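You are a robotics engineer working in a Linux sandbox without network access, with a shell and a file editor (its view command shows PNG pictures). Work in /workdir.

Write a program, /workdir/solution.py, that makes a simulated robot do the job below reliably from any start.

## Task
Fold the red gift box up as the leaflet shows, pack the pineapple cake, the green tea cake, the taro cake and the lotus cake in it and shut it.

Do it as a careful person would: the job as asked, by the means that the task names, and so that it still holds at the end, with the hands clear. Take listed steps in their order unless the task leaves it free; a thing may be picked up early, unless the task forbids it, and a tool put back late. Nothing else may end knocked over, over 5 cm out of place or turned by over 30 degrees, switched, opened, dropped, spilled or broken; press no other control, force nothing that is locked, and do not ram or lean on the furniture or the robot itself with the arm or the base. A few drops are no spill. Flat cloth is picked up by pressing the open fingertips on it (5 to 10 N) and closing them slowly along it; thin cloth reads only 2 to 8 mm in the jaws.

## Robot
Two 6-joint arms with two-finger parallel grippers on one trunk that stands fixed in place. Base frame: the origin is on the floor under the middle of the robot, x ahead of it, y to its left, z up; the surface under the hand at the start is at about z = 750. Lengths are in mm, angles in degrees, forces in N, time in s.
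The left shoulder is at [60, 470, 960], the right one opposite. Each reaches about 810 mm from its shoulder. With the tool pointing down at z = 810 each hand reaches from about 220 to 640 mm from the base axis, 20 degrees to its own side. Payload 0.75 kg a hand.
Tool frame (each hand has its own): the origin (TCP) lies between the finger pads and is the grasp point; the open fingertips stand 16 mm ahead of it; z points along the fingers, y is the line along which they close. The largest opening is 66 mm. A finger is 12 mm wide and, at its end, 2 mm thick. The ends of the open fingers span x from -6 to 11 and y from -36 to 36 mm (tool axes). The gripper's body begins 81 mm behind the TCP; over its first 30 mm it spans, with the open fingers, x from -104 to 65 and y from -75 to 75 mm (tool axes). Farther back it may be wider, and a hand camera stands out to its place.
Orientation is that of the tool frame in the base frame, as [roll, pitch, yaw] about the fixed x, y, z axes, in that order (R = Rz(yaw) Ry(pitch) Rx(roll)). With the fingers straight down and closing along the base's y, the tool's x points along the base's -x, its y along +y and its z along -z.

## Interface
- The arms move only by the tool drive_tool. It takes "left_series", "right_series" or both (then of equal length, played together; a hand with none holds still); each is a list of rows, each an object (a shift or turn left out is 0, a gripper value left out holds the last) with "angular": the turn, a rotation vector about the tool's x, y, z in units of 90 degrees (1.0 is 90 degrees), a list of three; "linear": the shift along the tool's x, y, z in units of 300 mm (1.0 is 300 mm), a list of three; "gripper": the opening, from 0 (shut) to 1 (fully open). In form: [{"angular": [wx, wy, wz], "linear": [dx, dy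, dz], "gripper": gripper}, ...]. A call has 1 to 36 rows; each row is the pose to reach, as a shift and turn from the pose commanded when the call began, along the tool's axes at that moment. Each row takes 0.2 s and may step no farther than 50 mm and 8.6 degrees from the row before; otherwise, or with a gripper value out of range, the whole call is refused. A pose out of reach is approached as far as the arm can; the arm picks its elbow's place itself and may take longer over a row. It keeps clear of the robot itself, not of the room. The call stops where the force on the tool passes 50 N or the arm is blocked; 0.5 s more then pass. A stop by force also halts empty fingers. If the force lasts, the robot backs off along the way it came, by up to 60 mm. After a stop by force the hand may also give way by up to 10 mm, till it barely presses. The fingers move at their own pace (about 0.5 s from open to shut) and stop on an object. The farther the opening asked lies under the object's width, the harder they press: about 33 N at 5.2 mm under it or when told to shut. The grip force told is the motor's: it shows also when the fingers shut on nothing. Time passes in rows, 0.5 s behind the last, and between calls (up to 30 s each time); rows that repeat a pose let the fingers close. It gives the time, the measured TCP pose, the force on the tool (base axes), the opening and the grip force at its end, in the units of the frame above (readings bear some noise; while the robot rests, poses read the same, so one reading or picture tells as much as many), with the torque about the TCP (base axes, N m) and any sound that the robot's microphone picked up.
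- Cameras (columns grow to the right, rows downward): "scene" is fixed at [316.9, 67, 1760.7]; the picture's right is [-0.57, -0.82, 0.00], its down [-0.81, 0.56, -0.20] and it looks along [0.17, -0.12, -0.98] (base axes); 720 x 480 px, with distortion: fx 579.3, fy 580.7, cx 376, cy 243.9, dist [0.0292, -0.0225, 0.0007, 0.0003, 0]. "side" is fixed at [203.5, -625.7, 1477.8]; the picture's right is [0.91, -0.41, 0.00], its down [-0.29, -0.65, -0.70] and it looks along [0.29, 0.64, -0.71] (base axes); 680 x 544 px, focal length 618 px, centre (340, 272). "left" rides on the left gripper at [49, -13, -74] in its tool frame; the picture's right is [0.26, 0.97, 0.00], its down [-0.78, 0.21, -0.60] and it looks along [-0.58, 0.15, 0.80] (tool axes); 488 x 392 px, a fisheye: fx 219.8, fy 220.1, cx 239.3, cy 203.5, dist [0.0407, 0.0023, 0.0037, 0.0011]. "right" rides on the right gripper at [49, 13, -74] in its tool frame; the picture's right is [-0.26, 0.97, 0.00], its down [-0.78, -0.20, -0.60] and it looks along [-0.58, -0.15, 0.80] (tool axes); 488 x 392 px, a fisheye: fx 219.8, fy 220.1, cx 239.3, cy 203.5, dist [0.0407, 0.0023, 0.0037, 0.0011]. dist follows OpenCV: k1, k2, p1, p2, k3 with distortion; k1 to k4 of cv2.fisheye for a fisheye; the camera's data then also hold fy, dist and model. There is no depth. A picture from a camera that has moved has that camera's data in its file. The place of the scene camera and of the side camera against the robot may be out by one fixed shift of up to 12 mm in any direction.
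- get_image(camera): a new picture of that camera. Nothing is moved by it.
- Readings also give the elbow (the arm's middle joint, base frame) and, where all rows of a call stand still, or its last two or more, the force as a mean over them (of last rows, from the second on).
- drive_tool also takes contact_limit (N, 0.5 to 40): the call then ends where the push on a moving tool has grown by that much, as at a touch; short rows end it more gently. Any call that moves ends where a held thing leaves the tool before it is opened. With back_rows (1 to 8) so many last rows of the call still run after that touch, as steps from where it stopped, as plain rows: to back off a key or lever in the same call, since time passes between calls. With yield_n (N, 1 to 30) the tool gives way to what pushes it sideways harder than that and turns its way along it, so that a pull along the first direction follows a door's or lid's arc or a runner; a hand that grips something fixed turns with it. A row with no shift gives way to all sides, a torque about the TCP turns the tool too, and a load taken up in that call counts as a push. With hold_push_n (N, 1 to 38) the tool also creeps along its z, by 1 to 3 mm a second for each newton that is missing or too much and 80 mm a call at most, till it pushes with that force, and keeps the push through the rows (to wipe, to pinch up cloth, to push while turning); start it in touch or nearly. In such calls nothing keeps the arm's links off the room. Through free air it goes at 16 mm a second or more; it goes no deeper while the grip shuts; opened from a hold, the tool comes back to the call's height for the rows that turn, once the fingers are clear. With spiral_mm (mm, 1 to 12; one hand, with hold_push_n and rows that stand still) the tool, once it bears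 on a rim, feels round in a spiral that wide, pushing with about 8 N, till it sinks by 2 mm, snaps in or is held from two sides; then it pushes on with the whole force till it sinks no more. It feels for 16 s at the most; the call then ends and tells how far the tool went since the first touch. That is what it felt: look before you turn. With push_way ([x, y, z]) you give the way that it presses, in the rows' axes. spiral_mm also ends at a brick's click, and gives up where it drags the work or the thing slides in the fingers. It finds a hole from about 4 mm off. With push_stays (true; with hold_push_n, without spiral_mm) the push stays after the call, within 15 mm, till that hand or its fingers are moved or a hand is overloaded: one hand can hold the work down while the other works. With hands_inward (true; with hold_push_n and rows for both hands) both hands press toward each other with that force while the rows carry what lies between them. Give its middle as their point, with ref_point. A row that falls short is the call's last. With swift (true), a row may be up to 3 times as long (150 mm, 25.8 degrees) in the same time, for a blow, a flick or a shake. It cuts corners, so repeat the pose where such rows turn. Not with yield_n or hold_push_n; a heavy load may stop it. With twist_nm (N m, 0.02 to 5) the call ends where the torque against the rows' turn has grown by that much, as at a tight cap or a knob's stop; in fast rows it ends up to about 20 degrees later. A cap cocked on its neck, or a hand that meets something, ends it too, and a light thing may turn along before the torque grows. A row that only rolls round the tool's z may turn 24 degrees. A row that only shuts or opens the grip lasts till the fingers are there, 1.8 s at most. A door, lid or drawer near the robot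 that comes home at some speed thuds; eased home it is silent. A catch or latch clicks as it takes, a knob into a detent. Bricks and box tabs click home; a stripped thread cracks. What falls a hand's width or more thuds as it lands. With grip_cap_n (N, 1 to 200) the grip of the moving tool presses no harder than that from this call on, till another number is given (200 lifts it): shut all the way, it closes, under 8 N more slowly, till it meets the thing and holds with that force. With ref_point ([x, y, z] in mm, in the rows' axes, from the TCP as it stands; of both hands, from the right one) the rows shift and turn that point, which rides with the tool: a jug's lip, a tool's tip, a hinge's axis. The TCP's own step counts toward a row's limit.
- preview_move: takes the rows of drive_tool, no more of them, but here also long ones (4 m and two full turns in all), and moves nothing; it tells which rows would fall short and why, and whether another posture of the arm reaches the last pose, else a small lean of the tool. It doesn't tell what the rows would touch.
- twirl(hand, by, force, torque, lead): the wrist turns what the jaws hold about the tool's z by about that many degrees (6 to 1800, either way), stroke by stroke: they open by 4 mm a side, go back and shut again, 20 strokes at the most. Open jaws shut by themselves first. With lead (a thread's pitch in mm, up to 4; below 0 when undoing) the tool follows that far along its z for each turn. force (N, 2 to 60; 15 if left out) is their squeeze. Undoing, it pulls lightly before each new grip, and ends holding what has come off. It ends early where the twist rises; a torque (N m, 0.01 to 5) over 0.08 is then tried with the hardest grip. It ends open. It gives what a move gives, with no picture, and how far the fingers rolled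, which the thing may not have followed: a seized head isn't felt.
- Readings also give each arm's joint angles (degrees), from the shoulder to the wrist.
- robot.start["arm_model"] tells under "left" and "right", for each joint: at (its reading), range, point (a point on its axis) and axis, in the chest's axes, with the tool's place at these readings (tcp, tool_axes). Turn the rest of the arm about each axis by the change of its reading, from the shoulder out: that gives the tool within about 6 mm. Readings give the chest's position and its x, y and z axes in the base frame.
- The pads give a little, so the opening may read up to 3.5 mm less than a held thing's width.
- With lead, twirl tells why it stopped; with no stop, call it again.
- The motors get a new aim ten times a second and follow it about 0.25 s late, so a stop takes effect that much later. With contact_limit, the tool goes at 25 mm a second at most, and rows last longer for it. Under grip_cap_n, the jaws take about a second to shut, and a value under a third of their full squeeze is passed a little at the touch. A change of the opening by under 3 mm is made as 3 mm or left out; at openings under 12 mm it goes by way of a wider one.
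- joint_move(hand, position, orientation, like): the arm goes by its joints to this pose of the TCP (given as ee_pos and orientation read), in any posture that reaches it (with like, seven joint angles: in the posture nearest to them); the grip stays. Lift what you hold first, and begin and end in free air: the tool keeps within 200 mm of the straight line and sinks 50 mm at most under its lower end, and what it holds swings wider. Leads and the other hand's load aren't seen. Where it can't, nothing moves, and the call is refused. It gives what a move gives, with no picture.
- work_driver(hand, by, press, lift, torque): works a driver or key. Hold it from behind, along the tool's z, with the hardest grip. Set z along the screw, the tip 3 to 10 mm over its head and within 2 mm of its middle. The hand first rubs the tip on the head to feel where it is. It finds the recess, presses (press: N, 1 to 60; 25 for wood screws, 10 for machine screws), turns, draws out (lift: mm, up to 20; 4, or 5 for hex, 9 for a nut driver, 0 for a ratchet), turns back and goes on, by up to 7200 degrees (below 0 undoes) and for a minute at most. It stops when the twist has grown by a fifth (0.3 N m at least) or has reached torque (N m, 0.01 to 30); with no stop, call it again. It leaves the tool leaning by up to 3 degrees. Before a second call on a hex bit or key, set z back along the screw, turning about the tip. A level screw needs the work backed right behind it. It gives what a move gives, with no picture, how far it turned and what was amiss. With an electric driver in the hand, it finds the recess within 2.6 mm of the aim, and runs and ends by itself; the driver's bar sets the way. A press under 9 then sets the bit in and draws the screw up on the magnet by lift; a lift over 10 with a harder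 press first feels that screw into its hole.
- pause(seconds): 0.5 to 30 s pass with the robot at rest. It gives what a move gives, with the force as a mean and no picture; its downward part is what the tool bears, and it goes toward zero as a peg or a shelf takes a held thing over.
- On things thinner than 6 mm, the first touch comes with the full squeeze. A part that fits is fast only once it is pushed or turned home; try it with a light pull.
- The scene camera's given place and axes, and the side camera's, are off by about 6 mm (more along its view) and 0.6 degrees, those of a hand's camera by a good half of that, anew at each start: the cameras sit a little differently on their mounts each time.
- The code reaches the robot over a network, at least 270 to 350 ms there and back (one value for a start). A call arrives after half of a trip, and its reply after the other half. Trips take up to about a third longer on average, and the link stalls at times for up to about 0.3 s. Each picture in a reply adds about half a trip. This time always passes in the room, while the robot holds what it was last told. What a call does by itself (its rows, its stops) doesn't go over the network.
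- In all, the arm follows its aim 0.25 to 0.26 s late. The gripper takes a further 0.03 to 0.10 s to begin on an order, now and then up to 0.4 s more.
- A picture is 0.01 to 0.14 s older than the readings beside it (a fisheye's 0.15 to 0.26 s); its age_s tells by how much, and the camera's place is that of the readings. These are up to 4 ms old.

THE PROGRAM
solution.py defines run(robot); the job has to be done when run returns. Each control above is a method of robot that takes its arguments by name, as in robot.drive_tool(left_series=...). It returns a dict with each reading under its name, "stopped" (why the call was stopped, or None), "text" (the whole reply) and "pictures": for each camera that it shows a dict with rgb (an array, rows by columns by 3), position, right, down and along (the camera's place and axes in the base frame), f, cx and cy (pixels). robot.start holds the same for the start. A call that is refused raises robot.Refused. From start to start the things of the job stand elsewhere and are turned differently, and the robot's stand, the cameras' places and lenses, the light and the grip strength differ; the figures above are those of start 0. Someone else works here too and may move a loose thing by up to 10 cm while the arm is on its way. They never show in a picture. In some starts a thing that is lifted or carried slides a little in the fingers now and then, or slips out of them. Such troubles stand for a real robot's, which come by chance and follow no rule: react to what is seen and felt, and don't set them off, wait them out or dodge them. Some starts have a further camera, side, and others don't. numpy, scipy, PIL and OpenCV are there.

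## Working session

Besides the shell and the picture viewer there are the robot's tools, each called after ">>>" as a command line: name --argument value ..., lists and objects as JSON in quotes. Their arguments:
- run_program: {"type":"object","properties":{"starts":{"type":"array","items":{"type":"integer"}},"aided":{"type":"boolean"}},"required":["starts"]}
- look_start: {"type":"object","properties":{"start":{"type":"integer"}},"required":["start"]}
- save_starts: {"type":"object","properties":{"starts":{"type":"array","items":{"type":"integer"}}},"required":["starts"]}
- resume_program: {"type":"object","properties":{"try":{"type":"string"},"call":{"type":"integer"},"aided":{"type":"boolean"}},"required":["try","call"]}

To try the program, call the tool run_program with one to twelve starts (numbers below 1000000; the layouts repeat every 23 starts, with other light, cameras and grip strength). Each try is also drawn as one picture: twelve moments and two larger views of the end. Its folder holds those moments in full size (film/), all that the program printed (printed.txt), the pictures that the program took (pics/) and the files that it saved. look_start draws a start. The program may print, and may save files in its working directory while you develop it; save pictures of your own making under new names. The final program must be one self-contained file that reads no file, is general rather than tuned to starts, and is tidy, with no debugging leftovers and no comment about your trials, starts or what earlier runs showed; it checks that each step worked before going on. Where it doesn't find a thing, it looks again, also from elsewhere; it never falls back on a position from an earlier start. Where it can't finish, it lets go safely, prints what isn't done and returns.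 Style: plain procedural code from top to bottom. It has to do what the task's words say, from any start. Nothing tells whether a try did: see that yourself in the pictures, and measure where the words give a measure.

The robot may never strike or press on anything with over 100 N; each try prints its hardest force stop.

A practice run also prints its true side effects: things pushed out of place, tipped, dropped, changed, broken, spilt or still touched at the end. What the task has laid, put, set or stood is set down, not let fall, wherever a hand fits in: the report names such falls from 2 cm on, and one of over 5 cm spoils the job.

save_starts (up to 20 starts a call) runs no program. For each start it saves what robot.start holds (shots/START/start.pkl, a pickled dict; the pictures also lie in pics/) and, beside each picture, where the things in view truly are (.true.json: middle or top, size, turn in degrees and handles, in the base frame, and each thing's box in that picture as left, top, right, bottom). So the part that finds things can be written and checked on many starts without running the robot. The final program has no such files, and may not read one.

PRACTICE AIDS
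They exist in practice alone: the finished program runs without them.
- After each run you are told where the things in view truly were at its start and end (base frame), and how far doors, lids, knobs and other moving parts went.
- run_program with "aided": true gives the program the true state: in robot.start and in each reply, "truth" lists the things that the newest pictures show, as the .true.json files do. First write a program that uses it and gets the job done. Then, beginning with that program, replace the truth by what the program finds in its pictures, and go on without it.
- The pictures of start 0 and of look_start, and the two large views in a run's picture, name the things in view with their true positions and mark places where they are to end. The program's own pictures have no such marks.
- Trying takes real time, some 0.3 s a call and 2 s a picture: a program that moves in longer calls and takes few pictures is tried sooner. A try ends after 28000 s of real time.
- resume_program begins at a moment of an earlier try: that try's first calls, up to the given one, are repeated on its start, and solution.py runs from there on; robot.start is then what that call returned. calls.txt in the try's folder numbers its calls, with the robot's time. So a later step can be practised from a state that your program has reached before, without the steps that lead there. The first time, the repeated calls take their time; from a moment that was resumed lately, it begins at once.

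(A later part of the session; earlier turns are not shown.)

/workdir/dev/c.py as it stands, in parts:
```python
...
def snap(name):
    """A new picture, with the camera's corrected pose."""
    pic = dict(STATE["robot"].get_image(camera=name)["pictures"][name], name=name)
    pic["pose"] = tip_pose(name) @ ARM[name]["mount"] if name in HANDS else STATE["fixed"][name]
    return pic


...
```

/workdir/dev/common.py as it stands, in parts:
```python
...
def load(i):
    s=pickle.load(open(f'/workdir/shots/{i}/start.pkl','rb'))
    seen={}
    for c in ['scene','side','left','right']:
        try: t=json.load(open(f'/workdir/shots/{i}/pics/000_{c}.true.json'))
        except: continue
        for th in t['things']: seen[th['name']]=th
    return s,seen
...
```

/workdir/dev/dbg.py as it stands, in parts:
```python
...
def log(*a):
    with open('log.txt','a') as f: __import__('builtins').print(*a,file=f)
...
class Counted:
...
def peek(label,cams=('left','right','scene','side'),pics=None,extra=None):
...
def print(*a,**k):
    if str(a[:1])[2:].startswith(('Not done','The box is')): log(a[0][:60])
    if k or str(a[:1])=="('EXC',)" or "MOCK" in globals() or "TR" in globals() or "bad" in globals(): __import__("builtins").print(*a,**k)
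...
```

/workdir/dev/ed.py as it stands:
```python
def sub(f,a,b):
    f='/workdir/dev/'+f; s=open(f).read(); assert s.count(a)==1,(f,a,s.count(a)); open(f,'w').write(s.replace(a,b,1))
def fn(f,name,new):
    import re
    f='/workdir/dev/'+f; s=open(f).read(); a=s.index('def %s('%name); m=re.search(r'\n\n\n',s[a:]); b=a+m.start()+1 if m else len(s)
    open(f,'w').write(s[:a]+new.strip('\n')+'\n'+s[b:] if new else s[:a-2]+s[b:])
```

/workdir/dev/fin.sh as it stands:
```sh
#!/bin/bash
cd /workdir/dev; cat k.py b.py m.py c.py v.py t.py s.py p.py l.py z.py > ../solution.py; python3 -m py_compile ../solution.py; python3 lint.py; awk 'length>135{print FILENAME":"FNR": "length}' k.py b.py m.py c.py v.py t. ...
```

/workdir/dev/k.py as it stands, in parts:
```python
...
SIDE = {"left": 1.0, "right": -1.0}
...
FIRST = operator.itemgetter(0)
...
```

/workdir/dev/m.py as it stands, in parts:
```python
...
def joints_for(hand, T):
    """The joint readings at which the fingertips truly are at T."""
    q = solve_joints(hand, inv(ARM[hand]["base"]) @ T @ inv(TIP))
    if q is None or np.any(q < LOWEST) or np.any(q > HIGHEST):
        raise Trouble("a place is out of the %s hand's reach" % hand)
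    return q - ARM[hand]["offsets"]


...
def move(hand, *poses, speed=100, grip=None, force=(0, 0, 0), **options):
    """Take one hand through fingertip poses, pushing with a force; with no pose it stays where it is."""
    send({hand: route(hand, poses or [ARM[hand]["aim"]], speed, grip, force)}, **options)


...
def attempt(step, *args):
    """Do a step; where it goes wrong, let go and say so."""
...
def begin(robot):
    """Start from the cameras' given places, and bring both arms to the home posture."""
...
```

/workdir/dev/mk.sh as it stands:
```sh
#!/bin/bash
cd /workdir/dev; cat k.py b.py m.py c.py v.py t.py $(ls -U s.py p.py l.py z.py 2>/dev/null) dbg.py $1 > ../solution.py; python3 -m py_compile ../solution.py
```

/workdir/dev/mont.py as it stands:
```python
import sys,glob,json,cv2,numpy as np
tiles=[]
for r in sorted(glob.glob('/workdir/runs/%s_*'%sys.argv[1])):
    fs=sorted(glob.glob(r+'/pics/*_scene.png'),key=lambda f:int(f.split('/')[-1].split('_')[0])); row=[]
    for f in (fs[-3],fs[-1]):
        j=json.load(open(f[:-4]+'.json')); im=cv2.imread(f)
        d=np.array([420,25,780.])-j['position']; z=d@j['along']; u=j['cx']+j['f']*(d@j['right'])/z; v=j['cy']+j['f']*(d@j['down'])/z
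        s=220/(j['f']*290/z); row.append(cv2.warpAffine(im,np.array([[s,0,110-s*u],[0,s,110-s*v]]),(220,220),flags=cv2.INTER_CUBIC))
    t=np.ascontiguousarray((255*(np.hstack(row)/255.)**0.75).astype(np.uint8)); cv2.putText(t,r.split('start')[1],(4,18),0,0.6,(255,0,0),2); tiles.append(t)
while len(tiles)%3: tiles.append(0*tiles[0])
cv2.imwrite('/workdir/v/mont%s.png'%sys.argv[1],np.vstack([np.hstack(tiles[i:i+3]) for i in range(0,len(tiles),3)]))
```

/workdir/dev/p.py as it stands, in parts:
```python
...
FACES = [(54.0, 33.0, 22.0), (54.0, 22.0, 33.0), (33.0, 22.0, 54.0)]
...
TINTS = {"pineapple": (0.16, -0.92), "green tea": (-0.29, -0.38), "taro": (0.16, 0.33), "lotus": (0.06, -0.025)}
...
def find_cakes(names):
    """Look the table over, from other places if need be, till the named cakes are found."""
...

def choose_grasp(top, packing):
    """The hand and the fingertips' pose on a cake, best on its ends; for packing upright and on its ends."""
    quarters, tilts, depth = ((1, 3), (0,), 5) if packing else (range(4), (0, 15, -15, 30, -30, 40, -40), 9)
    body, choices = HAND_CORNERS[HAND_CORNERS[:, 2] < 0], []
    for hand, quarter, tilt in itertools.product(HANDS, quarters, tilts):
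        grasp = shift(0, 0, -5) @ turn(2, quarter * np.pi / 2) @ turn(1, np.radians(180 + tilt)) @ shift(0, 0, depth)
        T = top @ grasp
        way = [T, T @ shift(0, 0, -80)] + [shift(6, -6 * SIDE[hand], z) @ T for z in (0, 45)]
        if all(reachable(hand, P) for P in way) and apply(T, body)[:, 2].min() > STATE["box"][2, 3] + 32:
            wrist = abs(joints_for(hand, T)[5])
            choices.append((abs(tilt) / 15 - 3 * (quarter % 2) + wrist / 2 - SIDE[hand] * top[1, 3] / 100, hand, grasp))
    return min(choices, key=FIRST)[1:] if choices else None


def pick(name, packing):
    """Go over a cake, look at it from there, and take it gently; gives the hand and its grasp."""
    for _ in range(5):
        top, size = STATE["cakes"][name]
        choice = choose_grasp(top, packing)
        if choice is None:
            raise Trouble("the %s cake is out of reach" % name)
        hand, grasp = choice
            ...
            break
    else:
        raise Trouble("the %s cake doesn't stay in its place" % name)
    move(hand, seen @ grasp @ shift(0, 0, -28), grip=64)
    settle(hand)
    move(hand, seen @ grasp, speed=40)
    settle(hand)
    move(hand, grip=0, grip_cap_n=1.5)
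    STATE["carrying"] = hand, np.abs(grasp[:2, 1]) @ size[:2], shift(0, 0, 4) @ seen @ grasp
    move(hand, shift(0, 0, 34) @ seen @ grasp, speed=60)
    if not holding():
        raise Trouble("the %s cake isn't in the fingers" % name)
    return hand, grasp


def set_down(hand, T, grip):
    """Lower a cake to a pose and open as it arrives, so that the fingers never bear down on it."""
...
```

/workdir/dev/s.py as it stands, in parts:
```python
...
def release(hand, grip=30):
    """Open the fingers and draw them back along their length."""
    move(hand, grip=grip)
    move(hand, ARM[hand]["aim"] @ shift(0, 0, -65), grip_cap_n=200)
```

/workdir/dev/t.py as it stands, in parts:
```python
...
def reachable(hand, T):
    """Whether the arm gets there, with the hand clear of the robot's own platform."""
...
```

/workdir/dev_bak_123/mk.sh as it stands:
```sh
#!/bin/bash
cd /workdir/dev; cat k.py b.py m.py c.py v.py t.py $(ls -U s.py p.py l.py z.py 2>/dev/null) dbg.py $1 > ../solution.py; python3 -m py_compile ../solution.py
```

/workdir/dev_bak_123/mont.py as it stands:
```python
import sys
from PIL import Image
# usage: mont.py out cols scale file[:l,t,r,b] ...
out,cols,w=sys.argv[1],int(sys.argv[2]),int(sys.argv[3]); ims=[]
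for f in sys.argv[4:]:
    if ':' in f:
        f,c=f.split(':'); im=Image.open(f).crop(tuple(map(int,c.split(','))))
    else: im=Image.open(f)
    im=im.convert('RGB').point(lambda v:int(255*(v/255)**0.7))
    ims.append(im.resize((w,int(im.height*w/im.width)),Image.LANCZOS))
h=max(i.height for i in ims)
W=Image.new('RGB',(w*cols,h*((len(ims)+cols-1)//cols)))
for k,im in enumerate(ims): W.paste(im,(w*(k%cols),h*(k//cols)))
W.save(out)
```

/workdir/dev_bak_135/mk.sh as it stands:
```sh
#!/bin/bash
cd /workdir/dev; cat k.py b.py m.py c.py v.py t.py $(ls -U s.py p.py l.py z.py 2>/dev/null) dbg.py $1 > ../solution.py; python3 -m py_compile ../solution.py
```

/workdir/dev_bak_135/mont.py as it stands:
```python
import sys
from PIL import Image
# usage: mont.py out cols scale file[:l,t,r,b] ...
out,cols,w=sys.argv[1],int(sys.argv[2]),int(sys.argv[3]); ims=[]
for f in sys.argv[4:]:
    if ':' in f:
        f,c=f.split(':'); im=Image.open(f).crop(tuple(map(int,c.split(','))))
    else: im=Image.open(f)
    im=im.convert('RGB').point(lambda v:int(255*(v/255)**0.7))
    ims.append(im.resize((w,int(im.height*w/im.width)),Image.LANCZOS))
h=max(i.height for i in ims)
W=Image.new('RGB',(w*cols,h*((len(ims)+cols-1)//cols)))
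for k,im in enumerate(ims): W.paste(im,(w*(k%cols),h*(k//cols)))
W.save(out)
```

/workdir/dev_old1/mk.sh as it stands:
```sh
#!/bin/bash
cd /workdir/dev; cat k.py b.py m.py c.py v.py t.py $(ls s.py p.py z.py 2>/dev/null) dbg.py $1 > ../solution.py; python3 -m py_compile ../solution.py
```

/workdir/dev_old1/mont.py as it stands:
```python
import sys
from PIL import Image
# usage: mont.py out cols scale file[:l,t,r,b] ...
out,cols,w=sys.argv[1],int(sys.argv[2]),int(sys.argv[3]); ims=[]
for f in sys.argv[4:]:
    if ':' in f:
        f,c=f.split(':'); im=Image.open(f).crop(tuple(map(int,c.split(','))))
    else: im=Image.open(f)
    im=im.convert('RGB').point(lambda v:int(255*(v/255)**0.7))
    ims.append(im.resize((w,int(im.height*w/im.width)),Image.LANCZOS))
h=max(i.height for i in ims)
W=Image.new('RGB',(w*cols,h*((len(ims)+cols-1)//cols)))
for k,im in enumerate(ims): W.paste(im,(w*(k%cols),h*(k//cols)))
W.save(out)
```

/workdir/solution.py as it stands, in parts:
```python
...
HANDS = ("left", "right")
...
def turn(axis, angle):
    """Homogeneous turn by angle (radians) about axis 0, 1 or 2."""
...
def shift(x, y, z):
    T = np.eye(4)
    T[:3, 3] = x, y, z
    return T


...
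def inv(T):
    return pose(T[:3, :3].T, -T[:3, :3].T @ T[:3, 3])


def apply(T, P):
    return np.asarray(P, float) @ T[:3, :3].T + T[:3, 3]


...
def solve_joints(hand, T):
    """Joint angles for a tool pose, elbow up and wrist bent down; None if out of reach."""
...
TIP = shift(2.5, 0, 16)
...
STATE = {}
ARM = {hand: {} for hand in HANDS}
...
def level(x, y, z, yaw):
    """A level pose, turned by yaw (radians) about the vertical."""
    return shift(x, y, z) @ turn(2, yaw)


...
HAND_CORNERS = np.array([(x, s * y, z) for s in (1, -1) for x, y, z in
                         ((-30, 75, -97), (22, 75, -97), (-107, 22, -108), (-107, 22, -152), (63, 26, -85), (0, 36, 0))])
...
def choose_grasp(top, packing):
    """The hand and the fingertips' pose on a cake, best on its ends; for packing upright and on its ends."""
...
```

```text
truly, parts that move: red gift box right front ear turns from 90 (shut) to 0 (open) degrees: -0 at the start, -38.3 to 155.1 on the way, 89.5 at the end; red gift box right inner wall turns from 90 (shut) to 0 (open) degrees: 0 at the start, -0.1 to 124.7 on the way, 85.8 at the end; red gift box right wall top turns from 90 (shut) to 0 (open) degrees: 0 at the start, -3.7 to 95.1 on the way, 93.4 at the end; red gift box right outer wall turns from 90 (shut) to 0 (open) degrees: -0 at the start, -0 to 90.6 on the way, 89.5 at the end; red gift box left inner wall turns from 90 (shut) to 0 (open) degrees: 0 at the start, -0.1 to 117.5 on the way, 86.4 at the end; red gift box left wall top turns from 90 (shut) to 0 (open) degrees: 0 at the start, -2.6 to 94.6 on the way, 92.8 at the end; red gift box front wall turns from 90 (shut) to 0 (open) degrees: 0 at the start, 0 to 150.4 on the way, 89.3 at the end; red gift box left outer wall turns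 from 90 (shut) to 0 (open) degrees: -0 at the start, -0 to 90.5 on the way, 89.5 at the end
The box is folded, packed and shut.
```

```bash
cd /workdir; ls runs/203_start1105/pics/*.png | xargs -n1 basename | tr '\n' ' '; ls runs/203_start1105/film; sed -n 85,125p runs/203_start1105/calls.txt | tr '\n' ';'; python3 dev/mont.py 203
```

```text
000_left.png 000_right.png 000_scene.png 000_side.png 004_scene.png 005_side.png 006_scene.png 007_side.png 011_left.png 013_left.png 016_left.png 018_left.png 021_left.png 023_left.png 026_left.png 028_left.png 035_right.png 038_right.png 040_right.png 043_right.png 045_right.png 048_right.png 050_right.png 053_right.png 059_left.png 060_right.png 061_scene.png 062_side.png 064_left.png 065_right.png 066_scene.png 067_side.png 070_left.png 087_right.png 108_left.png 128_right.png 147_left.png 148_right.png 149_scene.png 150_side.png 152_left.png 153_right.png 154_scene.png 155_side.png 161_left.png 162_right.png 163_scene.png 164_side.png 166_left.png 167_right.png 168_scene.png 169_side.png 174_left.png 175_right.png 177_scene.png 178_side.png 180_left.png 181_right.png 182_scene.png 183_side.png 188_left.png 190_right.png 191_scene.png 192_side.png 194_left.png 195_right.png 196_scene.png 197_side.png 202_left.png 203_right.png 204_scene.png 205_side.png 207_left.png 208_right.png 209_scene.png 210_side.png 215_left.png 216_right.png 217_scene.png 218_side.png 220_left.png 221_right.png 222_scene.png 223_side.png 228_left.png 229_right.png 230_scene.png 231_side.png 233_left.png 234_right.png 235_scene.png 236_side.png 00_0s.png
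01_20s.png
02_51s.png
03_87s.png
04_114s.png
05_147s.png
06_186s.png
07_231s.png
08_256s.png
09_291s.png
10_332s.png
11_369s.png
85 164.3 s drive_tool;86 166.4 s drive_tool;87 169.7 s drive_tool;88 171.3 s drive_tool;89 171.6 s get_image;90 173.9 s drive_tool;91 175.9 s drive_tool;92 177.2 s drive_tool;93 178.4 s drive_tool;94 180.3 s drive_tool;95 182.1 s drive_tool;96 185.0 s drive_tool;97 186.2 s drive_tool;98 187.5 s drive_tool;99 188.7 s drive_tool;100 189.9 s drive_tool;101 192.4 s drive_tool;102 193.7 s drive_tool;103 195.7 s drive_tool;104 198.1 s drive_tool;105 200.4 s drive_tool;106 200.7 s get_image;107 202.9 s drive_tool;108 204.2 s drive_tool;109 205.5 s drive_tool;110 207.5 s drive_tool;111 208.8 s drive_tool;112 210.1 s drive_tool;113 215.1 s drive_tool;114 217.0 s drive_tool;115 218.8 s drive_tool;116 220.1 s drive_tool;117 221.3 s drive_tool;118 223.5 s drive_tool;119 224.6 s joint_move;120 226.4 s joint_move;121 227.7 s drive_tool;122 230.2 s drive_tool;123 230.5 s get_image;124 231.0 s get_image;125 231.4 s get_image;
```

View /workdir/runs/203_start1105/film.png

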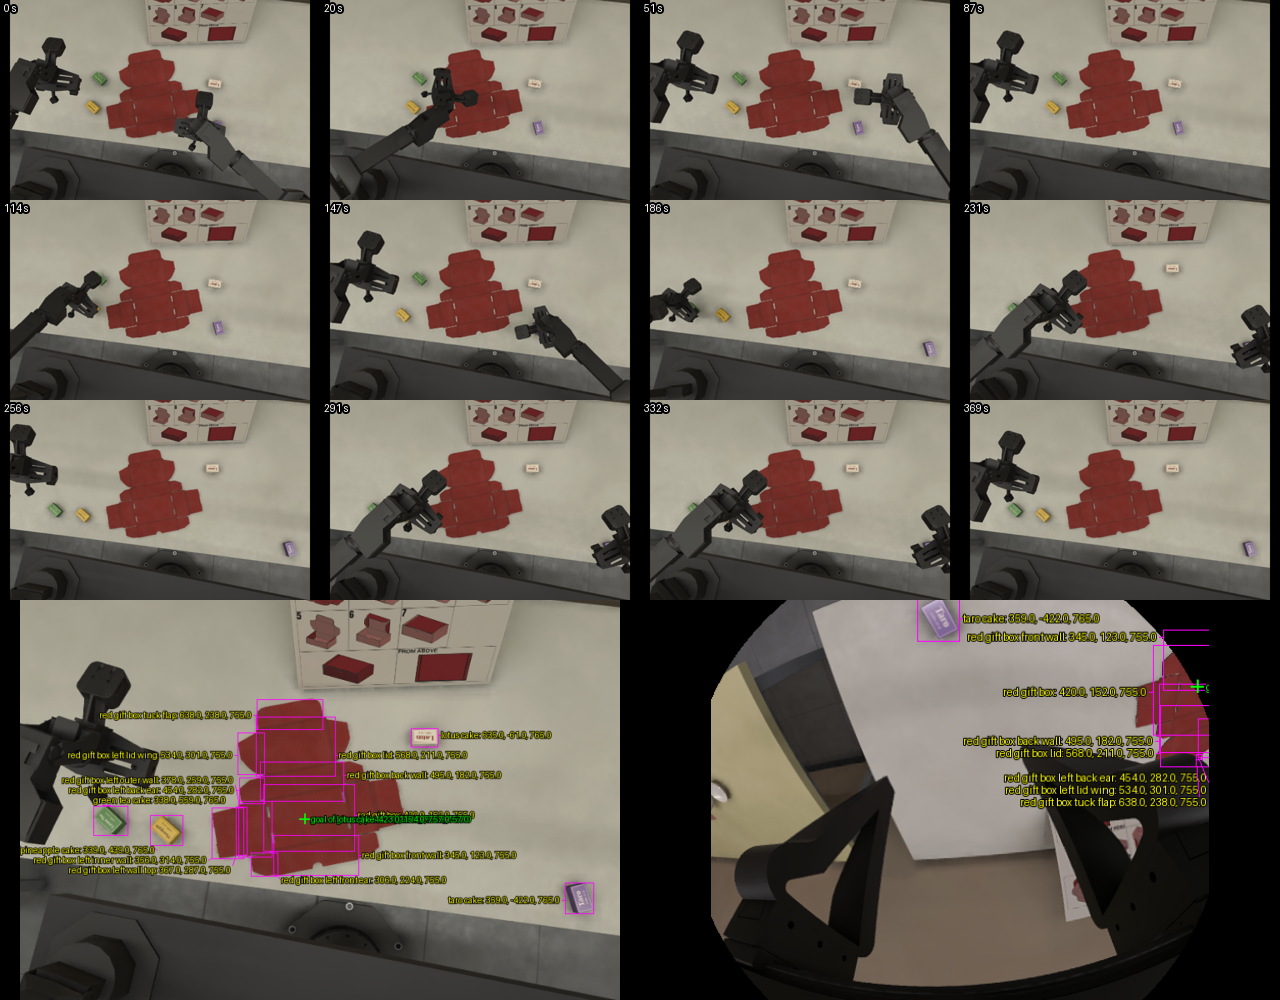

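```bash
cd /workdir && ls shots | tr '\n' ' '; ls shots/1 shots/1/pics; python3 - <<'EOF'
import pickle
s=pickle.load(open('/workdir/shots/1/start.pkl','rb'))
am=s['arm_model']['right']
print(am if not isinstance(am,dict) else {k:(v if k!='joints' else [(j['at'],j['range']) for j in v]) for k,v in am.items()})
EOF
head -c 600 shots/1/pics/*scene.true.json; echo; cat dev/geo.py | head -50
```

```text
0 1 10 11 12 13 14 15 16 17 18 19 2 20 2001 2002 2003 2004 2005 2006 2007 2008 2009 2010 2011 2012 2013 2014 2015 2016 2017 2018 2019 2020 21 22 23 24 25 3 4 5 6 7 8 9 shots/1:
pics
start.pkl

shots/1/pics:
000_left.json
000_left.png
000_left.true.json
000_right.json
000_right.png
000_right.true.json
000_scene.json
000_scene.png
000_scene.true.json
000_side.json
000_side.png
000_side.true.json
{'at': [63.76, 36.95, 0.0, 39.26, 0.02, 104.87, 63.45], 'range': [[-175.0, 175.0], [-104.0, 70.0], [0.0, 0.0], [2.0, 178.0], [-175.0, 175.0], [-105.0, 126.0], [-175.0, 175.0]], 'point': [[60.0, -470.0, -48.1], [60.0, -470.0, 0.0], [60.0, -470.0, 0.0], [160.8, -265.6, 204.0], [246.6, -91.4, 251.7], [289.6, -4.3, 275.5], [288.7, -6.0, 170.8]], 'axis': [[0.0, 0.0, 1.0], [-0.8969, 0.4421, 0.0], [0.0, 0.0, 0.0], [-0.8969, 0.4421, 0.0], [0.4294, 0.8711, 0.2385], [-0.897, 0.4421, 0.0003], [-0.0085, -0.0167, -0.9998]], 'slides': [False, False, False, False, False, False, False], 'tcp': [288.0, -7.6, 75.8], 'tool_axes': [[-1.0, -0.0047, 0.0078], [-0.0048, 0.9999, -0.0167], [-0.0078, -0.0167, -0.9998]]}
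{"time_s": 0.0, "things": [{"name": "red gift box", "centre": [420.0, 152.0, 755.0], "size": [176.0, 108.0, 3.0], "yaw": -68.0, "tilt": 0, "foot_top_z": [754.0, 757.0], "box": [264, 248, 392, 336]}, {"name": "pineapple cake", "centre": [378.0, 407.0, 765.0], "size": [54.0, 33.0, 22.0], "yaw": 60.0, "tilt": 0, "foot_top_z": [754.0, 776.0], "box": [167, 204, 200, 246]}, {"name": "red gift box inside", "top": [423.0, 154.0, 757.0], "size": [132.0, 81.0], "yaw": -68.0}, {"name": "green tea cake", "centre": [504.0, 407.0, 765.0], "size": [54.0, 33.0, 22.0], "yaw": 59.0, "tilt": 0, "foot_top_z": [75
from scipy.spatial import ConvexHull
import itertools, functools
def _box(x,y,z): return np.array(list(itertools.product(x,y,z)),float)
def _solid(V):
    H=ConvexHull(V); pts=[]
    for s in H.simplices:
        for a,b in ((0,1),(1,2),(0,2)):
            pts+=list(np.linspace(V[s[a]],V[s[b]],2+int(np.linalg.norm(V[s[a]]-V[s[b]])/7)))
    return V,np.unique(H.equations.round(4),axis=0),np.unique(np.round(pts),axis=0),H
@functools.lru_cache(None)
def hand_parts(h,g):
    P={'bar':_box((-30,22),(-75,75),(-132,-97)),'d405':_box((-107,-62),(-22,22),(-152,-108)),'stem':_box((-62,-20),(-12,12),(-140,-110)),
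       'fish':_box((38,63),(-14*SIDE[h]-12,-14*SIDE[h]+12),(-112,-85)),'motor':_box((-24,24),(-30,30),(-232,-130))}
    for s in (1,-1):
        P['fing%+d'%s]=np.vstack([_box(x,(s*g/2,s*(g/2+t)),(z,)) for x,t,z in (((-5.5,5.5),2,0),((-28,25),19,-58),((-25,22),24,-97))])
    return {k:_solid(v) for k,v in P.items()}
FOREARM=_solid(_box((-22,22),(-30,30),(0,305)))
def arm_solids(h,q,g):
    T=tip_pose(h,q); out=[(k,T,s) for k,s in hand_parts(h,round(g)).items()]
    out.append(('fore',ARM[h]['base']@links(h,q+ARM[h]['offsets'])[3],FOREARM)); return out
PSOL={n:_solid(np.array([[u,v,z] for u,v in p[4] for z in (0,3)],float)) for n,p in PANELS.items()}
def box_solids(folds): return [(n,STATE['box']@F,PSOL[n]) for n,F in panel_frames(folds).items()]
PLAT=[('plat',np.eye(4),_solid(_box((100,200),(-550,550),(800,835))))]
def gap1(a,b):
    T=inv(b[1])@a[1]
    ca,cb=a[2][0].mean(0),b[2][0].mean(0)
    d=np.linalg.norm(apply(T,ca)-cb)-np.linalg.norm(a[2][0]-ca,axis=1).max()-np.linalg.norm(b[2][0]-cb,axis=1).max()
    if d>30: return d
    return min((apply(T,a[2][2])@b[2][1][:,:3].T+b[2][1][:,3]).max(1).min(),(apply(inv(T),b[2][2])@a[2][1][:,:3].T+a[2][1][:,3]).max(1).min())
def gap(A,B): return min((round(gap1(a,b)),a[0],b[0]) for a in A for b in B)
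def draw(solids,eye,size=480,span=560):
    B=STATE['box']; z=-unit(eye); x=unit(np.cross(z,[0,0,1]) if abs(z[2])<.99 else [1,0,0]); V=inv(B@pose(np.c_[x,np.cross(z,x),z],[0,20,80]))
    im=np.full((size,size,3),235,np.uint8); zb=np.full((size,size),1e9); Y,X=np.mgrid[:size,:size]
    for n,T,s in solids:
        P=apply(V@T,s[0])*size/span+[size/2,size/2,0]; col=np.array((60,60,230) if n in PANELS else (230,160,60) if n=='d405' else (60,200,60) if n=='fish' else (150,150,150))
        for tri in s[3].simplices:
            t=P[tri]; nn=np.cross(t[1]-t[0],t[2]-t[0])
            if abs(nn[2])<1e-3: continue
            m=np.zeros((size,size),np.uint8); cv2.fillConvexPoly(m,np.round(t[:,:2]).astype(np.int32),1)
            i=np.nonzero(m); d=np.clip(t[0,2]-(nn[0]*(i[1]-t[0,0])+nn[1]*(i[0]-t[0,1]))/nn[2],t[:,2].min(),t[:,2].max()); k=d<zb[i]
            zb[i[0][k],i[1][k]]=d[k]; im[i[0][k],i[1][k]]=col*(.45+.55*abs(unit(nn)@unit([.4,.6,1])))
    im[np.abs(cv2.Laplacian(np.minimum(zb,1e3),-1))>8]=0
    return im
```

View /workdir/v/mont203.png

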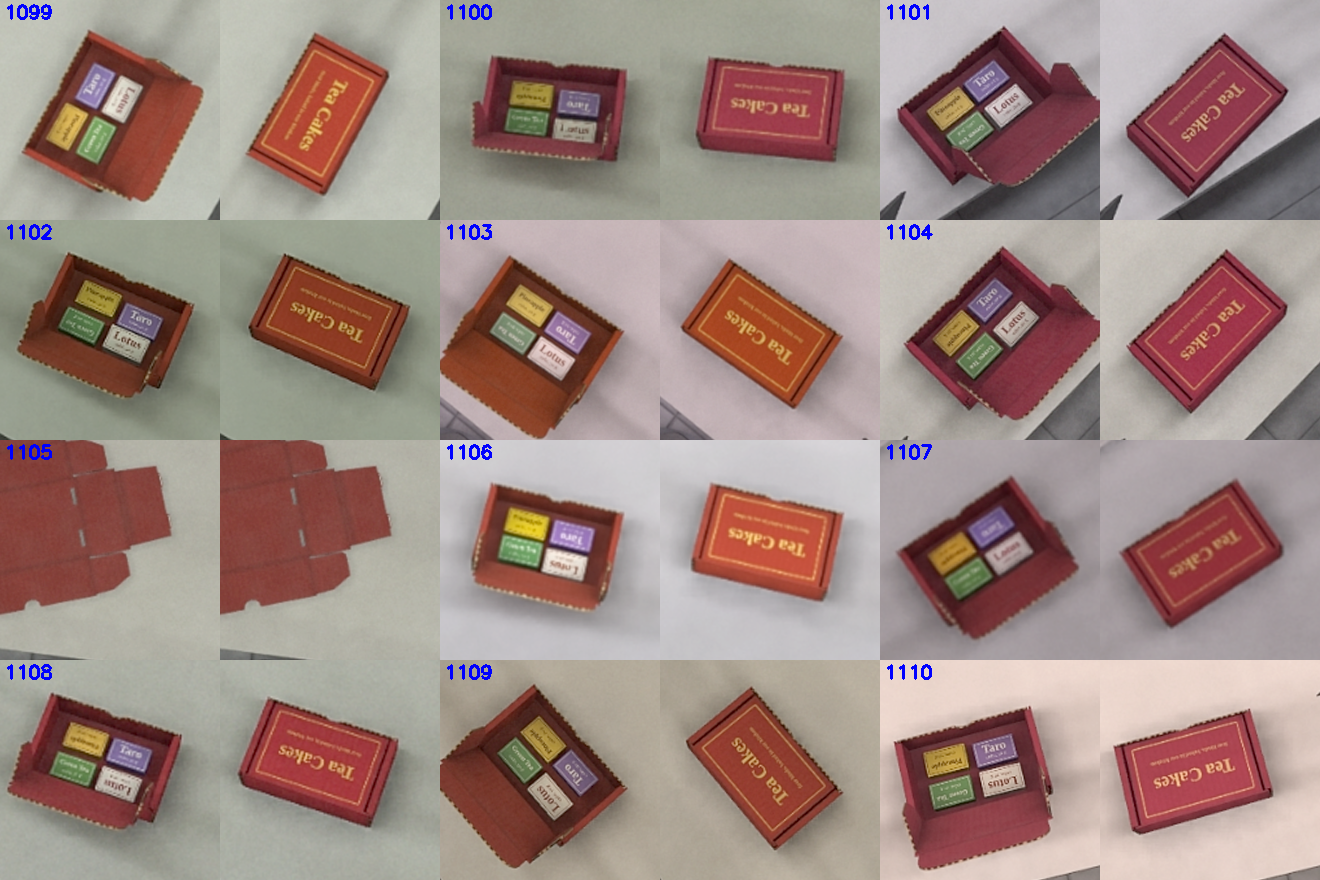

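```bash
cd /workdir/dev && cat > an57.py <<'EOF'
import json,glob,sys
exec(open('/workdir/solution.py').read())
for h in HANDS: ARM[h].update(base=np.eye(4),offsets=np.zeros(6))
STATE['box']=level(400,0,750,0)
# reach along a ray from the right shoulder versus yaw against the ray
a=np.radians(35)
for rel in range(0,91,15):
    out=[]
    for r in range(640,760,5):
        c=choose_grasp(level(60+r*np.cos(a),-470+r*np.sin(a),772,a+np.radians(rel)),False)
        if c is None: break
    print(rel,r-5,end='; ')
print()
top=level(635,-61,772,np.radians(100))
for tilt in (30,35,38,40,42,45):
  for quarter in (1,3):
   for sg in (1,-1):
    grasp = shift(0, 0, -5) @ turn(2, quarter * np.pi / 2) @ turn(1, np.radians(180 + sg*tilt)) @ shift(0, 0, 9); T=top@grasp
    q=[solve_joints('right',P@inv(TIP)) for P in (T,shift(6,6,0)@T,shift(6,6,45)@T)]
    if q[0] is not None: print(sg*tilt,quarter,[None if x is None else np.degrees(x).round() for x in q],round(apply(T,HAND_CORNERS[HAND_CORNERS[:,2]<0])[:,2].min()-750,1))
L={}
for s in range(23):
    for f in glob.glob('/workdir/shots/%d/pics/*.true.json'%s):
        for t in json.load(open(f))['things']:
            if t['name'].endswith('cake'): L[s,t['name']]=(*t['centre'][:2],t['yaw'])
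d=np.array([np.hypot(x-60,470-abs(y)) for x,y,_ in L.values()]); print(len(L),np.sort(d)[-25:].round(), 'min x',np.sort([v[0] for v in L.values()])[:8])
rng=np.random.default_rng(0); bad=[]; n=0
for x,y,w in L.values():
    for k in range(12):
        r,b=rng.uniform(40,100),rng.uniform(0,6.283); p=(x+r*np.cos(b),y+r*np.sin(b)); n+=1
        if np.hypot(p[0]-60,470-abs(p[1]))<600 and p[0]>330: continue
        if choose_grasp(level(*p,772,np.radians(w+rng.uniform(-20,20))),False) is None: bad.append((round(p[0]),round(np.hypot(p[0]-60,470-abs(p[1])))))
print(len(bad),n,sorted(bad,key=lambda b:b[1]))
EOF
python3 an57.py; grep -h "^found\|^  near" ../runs/201_*/log.txt | grep -A1 -B1 "^found ([0-9]*s, [0-9]* pics) [a-z]\[[^]]*\] err \[[^]]*\] -\?[0-9]* $" | cut -c1-90 | head -40
```

```text
0 705; 15 700; 30 685; 45 660; 60 685; 75 700; 90 705; 
35 1 [array([  40.,   73.,   28.,  -22.,   50., -140.]), None, None] 36.7
-35 3 [array([ 40.,  75.,  23., -21.,  53.,  39.]), None, None] 43.1
38 1 [array([  41.,   70.,   36.,  -27.,   44., -135.]), array([  41.,   74.,   26.,  -25.,   48., -138.]), array([  41.,   70.,   27.,  -24.,   52., -140.])] 29.1
-38 3 [array([ 41.,  71.,  33., -26.,  46.,  44.]), array([ 41.,  77.,  20., -24.,  51.,  40.]), array([ 41.,  72.,  21., -23.,  55.,  39.])] 38.1
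40 1 [array([  41.,   68.,   39.,  -31.,   41., -131.]), array([  41.,   72.,   32.,  -28.,   44., -134.]), array([  41.,   67.,   33.,  -27.,   48., -136.])] 24.1
-40 3 [array([ 41.,  69.,  37., -30.,  42.,  47.]), array([ 41.,  74.,  28., -27.,  46.,  44.]), array([ 41.,  69.,  29., -26.,  49.,  42.])] 34.7
42 1 [array([  41.,   67.,   43.,  -35.,   38., -127.]), array([  41.,   70.,   36.,  -32.,   41., -130.]), array([  41.,   66.,   37.,  -30.,   44., -133.])] 19.0
-42 3 [array([ 41.,  68.,  40., -33.,  39.,  51.]), array([ 41.,  72.,  33., -31.,  42.,  48.]), array([ 41.,  67.,  34., -29.,  45.,  46.])] 31.3
45 1 [array([  42.,   66.,   47.,  -41.,   34., -120.]), array([  42.,   69.,   41.,  -39.,   37., -123.]), array([  42.,   64.,   42.,  -36.,   39., -127.])] 11.3
-45 3 [array([ 42.,  67.,  45., -40.,  35.,  58.]), array([ 42.,  70.,  39., -37.,  38.,  55.]), array([ 42.,  64.,  40., -35.,  41.,  51.])] 26.2
92 [496. 498. 498. 511. 514. 518. 524. 541. 559. 562. 578. 582. 604. 605.
 619. 630. 630. 631. 632. 641. 641. 660. 662. 663. 667.] min x [275. 283. 287. 291. 296. 305. 307. 311.]
52 1104 [(236, 190), (233, 193), (249, 231), (217, 235), (211, 251), (235, 257), (234, 260), (230, 263), (230, 264), (242, 275), (223, 298), (204, 300), (245, 301), (242, 302), (226, 302), (218, 324), (226, 331), (237, 332), (229, 337), (241, 355), (191, 385), (236, 434), (239, 471), (242, 473), (621, 690), (644, 692), (593, 693), (605, 695), (676, 699), (582, 700), (678, 703), (656, 704), (644, 704), (722, 705), (596, 706), (678, 706), (619, 708), (620, 708), (650, 712), (631, 713), (688, 718), (611, 719), (717, 720), (659, 721), (662, 726), (743, 729), (706, 733), (692, 734), (688, 737), (680, 740), (677, 741), (730, 752)]
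```

```bash
cd /workdir/dev && cat > fin3.py <<'EOF'
from ed import *
fn('p.py','choose_grasp','''
def choose_grasp(top, packing):
    """The hand and the fingertips' pose on a cake, best on its ends; for packing upright and on its ends.

    A cake at the edge of the reach is taken askew and short of its middle; the closing jaws turn it square."""
    quarters, tilts, depth = ((1, 3), (0,), 5) if packing else (range(4), (0, 15, -15, 30, -30, 40, -40), 9)
    body, choices = HAND_CORNERS[HAND_CORNERS[:, 2] < 0], []
    for stretch in (0,) if packing else (0, 0.5, 1):
        for hand, quarter, tilt, way_askew in itertools.product(HANDS, quarters, tilts, (0, 1, -1) if stretch else (0,)):
            askew, short = stretch * np.array((12, 8) if quarter % 2 else (32, 15))
            grasp = (turn(2, np.radians(90 * quarter + way_askew * askew)) @ shift(short * np.sign(tilt), 0, -5)
                     @ turn(1, np.radians(180 + tilt)) @ shift(0, 0, depth))
            T, spare = top @ grasp, 6 - 4.5 * stretch
            way = [T, T @ shift(0, 0, -80)] + [shift(spare, -spare * SIDE[hand], z) @ T for z in (0, 45)]
            if all(reachable(hand, P) for P in way) and apply(T, body)[:, 2].min() > STATE["box"][2, 3] + 32:
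                cost = abs(tilt) / 15 - 3 * (quarter % 2) + abs(way_askew) + abs(joints_for(hand, T)[5]) / 2
                choices.append((cost - SIDE[hand] * top[1, 3] / 100, hand, grasp))
        if choices:
            return min(choices, key=FIRST)[1:]
    return None
''')
sub('p.py','np.abs(grasp[:2, 1]) @ size[:2]','size[np.argmax(np.abs(grasp[:2, 1]))]')
EOF
PYTHONPATH=. python3 fin3.py; ./fin.sh; python3 an57.py | sed -n '1p;$p'; cat > e80.py <<'EOF'
_pick=pick
def pick(name,packing):
    h,g=_pick(name,packing); log('grasp',name,h,g[:3,3],g[:3,1].round(2).tolist(),'w',STATE['reply'][h+'_grip_width'])
    return h,g
def main(robot):
    begin(Counted(robot)); attempt(find_blank); attempt(clear_bench); peek('end')
EOF
./mk.sh e80.py
```

```text
undefined set() unused set()
1938 ../solution.py
279f18bc960dd9eee1508ff4e6511617  ../solution.py
0 725; 15 720; 30 725; 45 720; 60 710; 75 720; 90 720; 
12 1104 [(211, 251), (204, 300), (218, 324), (191, 385), (662, 726), (743, 729), (706, 733), (692, 734), (688, 737), (680, 740), (677, 741), (730, 752)]
```

>>> run_program --starts '[1105]' --aided true

```text
start 1105: the program ran to its end; ended at 227 s after 123 calls; force stops 0; side effects: none; picture: runs/204_start1105/film.png
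truly, at the start (base frame, mm): red gift box middle [420.0, 152.0, 755.0], turned -68.0 degrees; pineapple cake middle [378.0, 407.0, 765.0], turned 60.0 degrees; red gift box inside top [423.0, 154.0, 757.0], turned -68.0 degrees; green tea cake middle [503.0, 407.0, 765.0], turned 59.0 degrees; taro cake middle [390.0, -126.0, 765.0], turned 23.0 degrees; lotus cake middle [570.0, -81.0, 765.0], turned 90.0 degrees; red gift box right front ear middle [386.0, 22.0, 755.0], turned to -0.0 degrees (shut 90.0, open 0.0); red gift box right wall top middle [473.0, 17.0, 755.0], turned to 0.0 degrees (shut 90.0, open 0.0); red gift box right outer wall middle [462.0, 45.0, 755.0], turned to -0.0 degrees (shut 90.0, open 0.0); red gift box right inner wall middle [484.0, -10.0, 755.0], turned to 0.0 degrees (shut 90.0, open 0.0); red gift box front wall middle [345.0, 123.0, 755.0], turned to 0.0 degrees (shut 90.0, open 0.0); red gift box right back ear middle [533.0, 80.0, 755.0], turned to 0.0 degrees (shut 90.0, open 0.0); red gift box left inner wall middle [356.0, 314.0, 755.0], turned to 0.0 degrees (shut 90.0, open 0.0); red gift box left wall top middle [367.0, 287.0, 755.0], turned to 0.0 degrees (shut 90.0, open 0.0); red gift box left back ear middle [454.0, 282.0, 755.0], turned to 0.0 degrees (shut 90.0, open 0.0); red gift box left outer wall middle [378.0, 259.0, 755.0], turned to -0.0 degrees (shut 90.0, open 0.0)
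truly, at the end (base frame, mm): red gift box middle [420.0, 152.0, 755.0], turned -68.0 degrees; pineapple cake middle [339.0, 440.0, 765.0], turned 60.0 degrees; red gift box inside top [423.0, 154.0, 757.0], turned -68.0 degrees; green tea cake middle [340.0, 557.0, 765.0], turned 58.0 degrees; taro cake middle [356.0, -420.0, 765.0], turned 23.0 degrees; lotus cake middle [477.0, -300.0, 765.0], turned 90.0 degrees; red gift box right inner wall middle [484.0, -10.0, 755.0], turned to 0.0 degrees (shut 90.0, open 0.0); red gift box right wall top middle [473.0, 17.0, 755.0], turned to 0.0 degrees (shut 90.0, open 0.0); red gift box left inner wall middle [356.0, 314.0, 755.0], turned to 0.0 degrees (shut 90.0, open 0.0); red gift box right front ear middle [386.0, 22.0, 755.0], turned to -0.0 degrees (shut 90.0, open 0.0); red gift box left back ear middle [454.0, 282.0, 755.0], turned to 0.0 degrees (shut 90.0, open 0.0); red gift box left wall top middle [367.0, 287.0, 755.0], turned to 0.0 degrees (shut 90.0, open 0.0); red gift box left outer wall middle [378.0, 259.0, 755.0], turned to -0.0 degrees (shut 90.0, open 0.0); red gift box left lid wing middle [534.0, 301.0, 755.0], turned to 0.0 degrees (shut 90.0, open 0.0); red gift box right outer wall middle [462.0, 45.0, 755.0], turned to -0.0 degrees (shut 90.0, open 0.0); red gift box left front ear middle [306.0, 224.0, 755.0], turned to -0.0 degrees (shut 90.0, open 0.0)
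truly, parts that move: red gift box right front ear turns from 90 (shut) to 0 (open) degrees: -0 at the start, -0 to -0 on the way, -0 at the end; red gift box right wall top turns from 90 (shut) to 0 (open) degrees: 0 at the start, 0 to 0 on the way, 0 at the end; red gift box right outer wall turns from 90 (shut) to 0 (open) degrees: -0 at the start, -0 to -0 on the way, -0 at the end; red gift box right inner wall turns from 90 (shut) to 0 (open) degrees: 0 at the start, 0 to 0 on the way, 0 at the end; red gift box front wall turns from 90 (shut) to 0 (open) degrees: 0 at the start, 0 to 0 on the way, 0 at the end; red gift box right back ear turns from 90 (shut) to 0 (open) degrees: 0 at the start, 0 to 0 on the way, 0 at the end; red gift box left inner wall turns from 90 (shut) to 0 (open) degrees: 0 at the start, 0 to 0 on the way, 0 at the end; red gift box left wall top turns from 90 (shut) to 0 (open) degrees: 0 at the start, 0 to 0 on the way, 0 at the end
```

```bash
cd /workdir/dev; cat > e81.py <<'EOF'
def cake_now(label):
    rb=STATE['robot']; rb.truth={}; snap('right'); snap('scene'); t=rb.truth.get('lotus cake')
    log('=',label,t and (t['centre'],t['yaw'],t['tilt']),'w',STATE['reply']['right_grip_width'])
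def trial(back):
    h,g=pick('lotus',False); cake_now('lifted %s %s'%(g[:3,3],g[:3,1].round(2).tolist()))
    T=shift(-back,-back,0)@ARM[h]['aim']; move(h,T,speed=140); set_down(h,shift(0,0,-34)@T,66); release(h,66)
    STATE['cakes']['lotus']=shift(0,0,-34)@T@inv(g),FACES[0]; cake_now('down')
def forced(par,way):
    def f(top,packing):
        c=[]
        for quarter,tilt in itertools.product((par,par+2),(40,-40)):
            askew,short=(12,8) if par else (32,15)
            grasp=turn(2,np.radians(90*quarter+way*askew))@shift(short*np.sign(tilt),0,-5)@turn(1,np.radians(180+tilt))@shift(0,0,9); T=top@grasp
            if all(reachable('right',P) for P in (T,T@shift(0,0,-80),shift(0,0,45)@T)) and apply(T,HAND_CORNERS[HAND_CORNERS[:,2]<0])[:,2].min()>STATE['box'][2,3]+32: c.append((abs(joints_for('right',T)[3]),grasp))
        return ('right',min(c,key=FIRST)[1]) if c else None
    return f
def main(robot):
    global choose_grasp
    c=Counted(robot); c.start=dict(robot.start,pictures={n:robot.get_image(camera=n)['pictures'][n] for n in ('left','right','scene','side')})
    begin(c); attempt(find_blank); find_cakes(TINTS)
    attempt(trial,75)
    for par,way in ((1,1),(0,1),(0,-1),(1,-1),(0,0),(0,-1),(0,1)):
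        log('---',par,way); choose_grasp=forced(par,way)
        if not attempt(trial,0): find_cakes(['lotus'])
EOF
./mk.sh e81.py
```

```text
(no output)
```

>>> resume_program --try "203_start1105" --call 121 --aided true

```text
start 1105: the program ran to its end; ended at 595 s after 239 calls; force stops 0; side effects: none; picture: runs/205_start1105/film.png
truly, at the start (base frame, mm): red gift box middle [420.0, 152.0, 755.0], turned -68.0 degrees; pineapple cake middle [378.0, 407.0, 765.0], turned 60.0 degrees; red gift box inside top [423.0, 154.0, 757.0], turned -68.0 degrees; green tea cake middle [503.0, 407.0, 765.0], turned 59.0 degrees; taro cake middle [390.0, -126.0, 765.0], turned 23.0 degrees; lotus cake middle [570.0, -81.0, 765.0], turned 90.0 degrees; red gift box right front ear middle [386.0, 22.0, 755.0], turned to -0.0 degrees (shut 90.0, open 0.0); red gift box right wall top middle [473.0, 17.0, 755.0], turned to 0.0 degrees (shut 90.0, open 0.0); red gift box right outer wall middle [462.0, 45.0, 755.0], turned to -0.0 degrees (shut 90.0, open 0.0); red gift box right inner wall middle [484.0, -10.0, 755.0], turned to 0.0 degrees (shut 90.0, open 0.0); red gift box front wall middle [345.0, 123.0, 755.0], turned to 0.0 degrees (shut 90.0, open 0.0); red gift box right back ear middle [533.0, 80.0, 755.0], turned to 0.0 degrees (shut 90.0, open 0.0); red gift box left inner wall middle [356.0, 314.0, 755.0], turned to 0.0 degrees (shut 90.0, open 0.0); red gift box left wall top middle [367.0, 287.0, 755.0], turned to 0.0 degrees (shut 90.0, open 0.0); red gift box left back ear middle [454.0, 282.0, 755.0], turned to 0.0 degrees (shut 90.0, open 0.0); red gift box left outer wall middle [378.0, 259.0, 755.0], turned to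 -0.0 degrees (shut 90.0, open 0.0)
truly, at the end (base frame, mm): red gift box middle [420.0, 152.0, 755.0], turned -68.0 degrees; pineapple cake middle [339.0, 439.0, 765.0], turned 60.0 degrees; red gift box inside top [423.0, 154.0, 757.0], turned -68.0 degrees; green tea cake middle [338.0, 559.0, 765.0], turned 59.0 degrees; taro cake middle [359.0, -422.0, 765.0], turned 24.0 degrees; lotus cake middle [562.0, -115.0, 765.0], turned 96.0 degrees; red gift box left inner wall middle [356.0, 314.0, 755.0], turned to 0.0 degrees (shut 90.0, open 0.0); red gift box left back ear middle [454.0, 282.0, 755.0], turned to 0.0 degrees (shut 90.0, open 0.0); red gift box left wall top middle [367.0, 287.0, 755.0], turned to 0.0 degrees (shut 90.0, open 0.0); red gift box left lid wing middle [534.0, 301.0, 755.0], turned to 0.0 degrees (shut 90.0, open 0.0); red gift box left outer wall middle [378.0, 259.0, 755.0], turned to -0.0 degrees (shut 90.0, open 0.0); red gift box left front ear middle [306.0, 224.0, 755.0], turned to -0.0 degrees (shut 90.0, open 0.0); red gift box lid middle [568.0, 211.0, 755.0], turned to -0.0 degrees (shut 90.0, open 0.0); red gift box back wall middle [495.0, 182.0, 755.0], turned to -0.0 degrees (shut 90.0, open 0.0); red gift box tuck flap middle [638.0, 238.0, 755.0], turned to -0.0 degrees (shut 90.0, open 0.0)
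truly, parts that move: red gift box right front ear turns from 90 (shut) to 0 (open) degrees: -0 at the start, -0 to -0 on the way, -0 at the end; red gift box right wall top turns from 90 (shut) to 0 (open) degrees: 0 at the start, 0 to 0 on the way, 0 at the end; red gift box right outer wall turns from 90 (shut) to 0 (open) degrees: -0 at the start, -0 to -0 on the way, -0 at the end; red gift box right inner wall turns from 90 (shut) to 0 (open) degrees: 0 at the start, 0 to 0 on the way, 0 at the end; red gift box front wall turns from 90 (shut) to 0 (open) degrees: 0 at the start, 0 to 0 on the way, 0 at the end; red gift box right back ear turns from 90 (shut) to 0 (open) degrees: 0 at the start, 0 to 0 on the way, 0 at the end; red gift box left inner wall turns from 90 (shut) to 0 (open) degrees: 0 at the start, 0 to 0 on the way, 0 at the end; red gift box left wall top turns from 90 (shut) to 0 (open) degrees: 0 at the start, 0 to 0 on the way, 0 at the end
```

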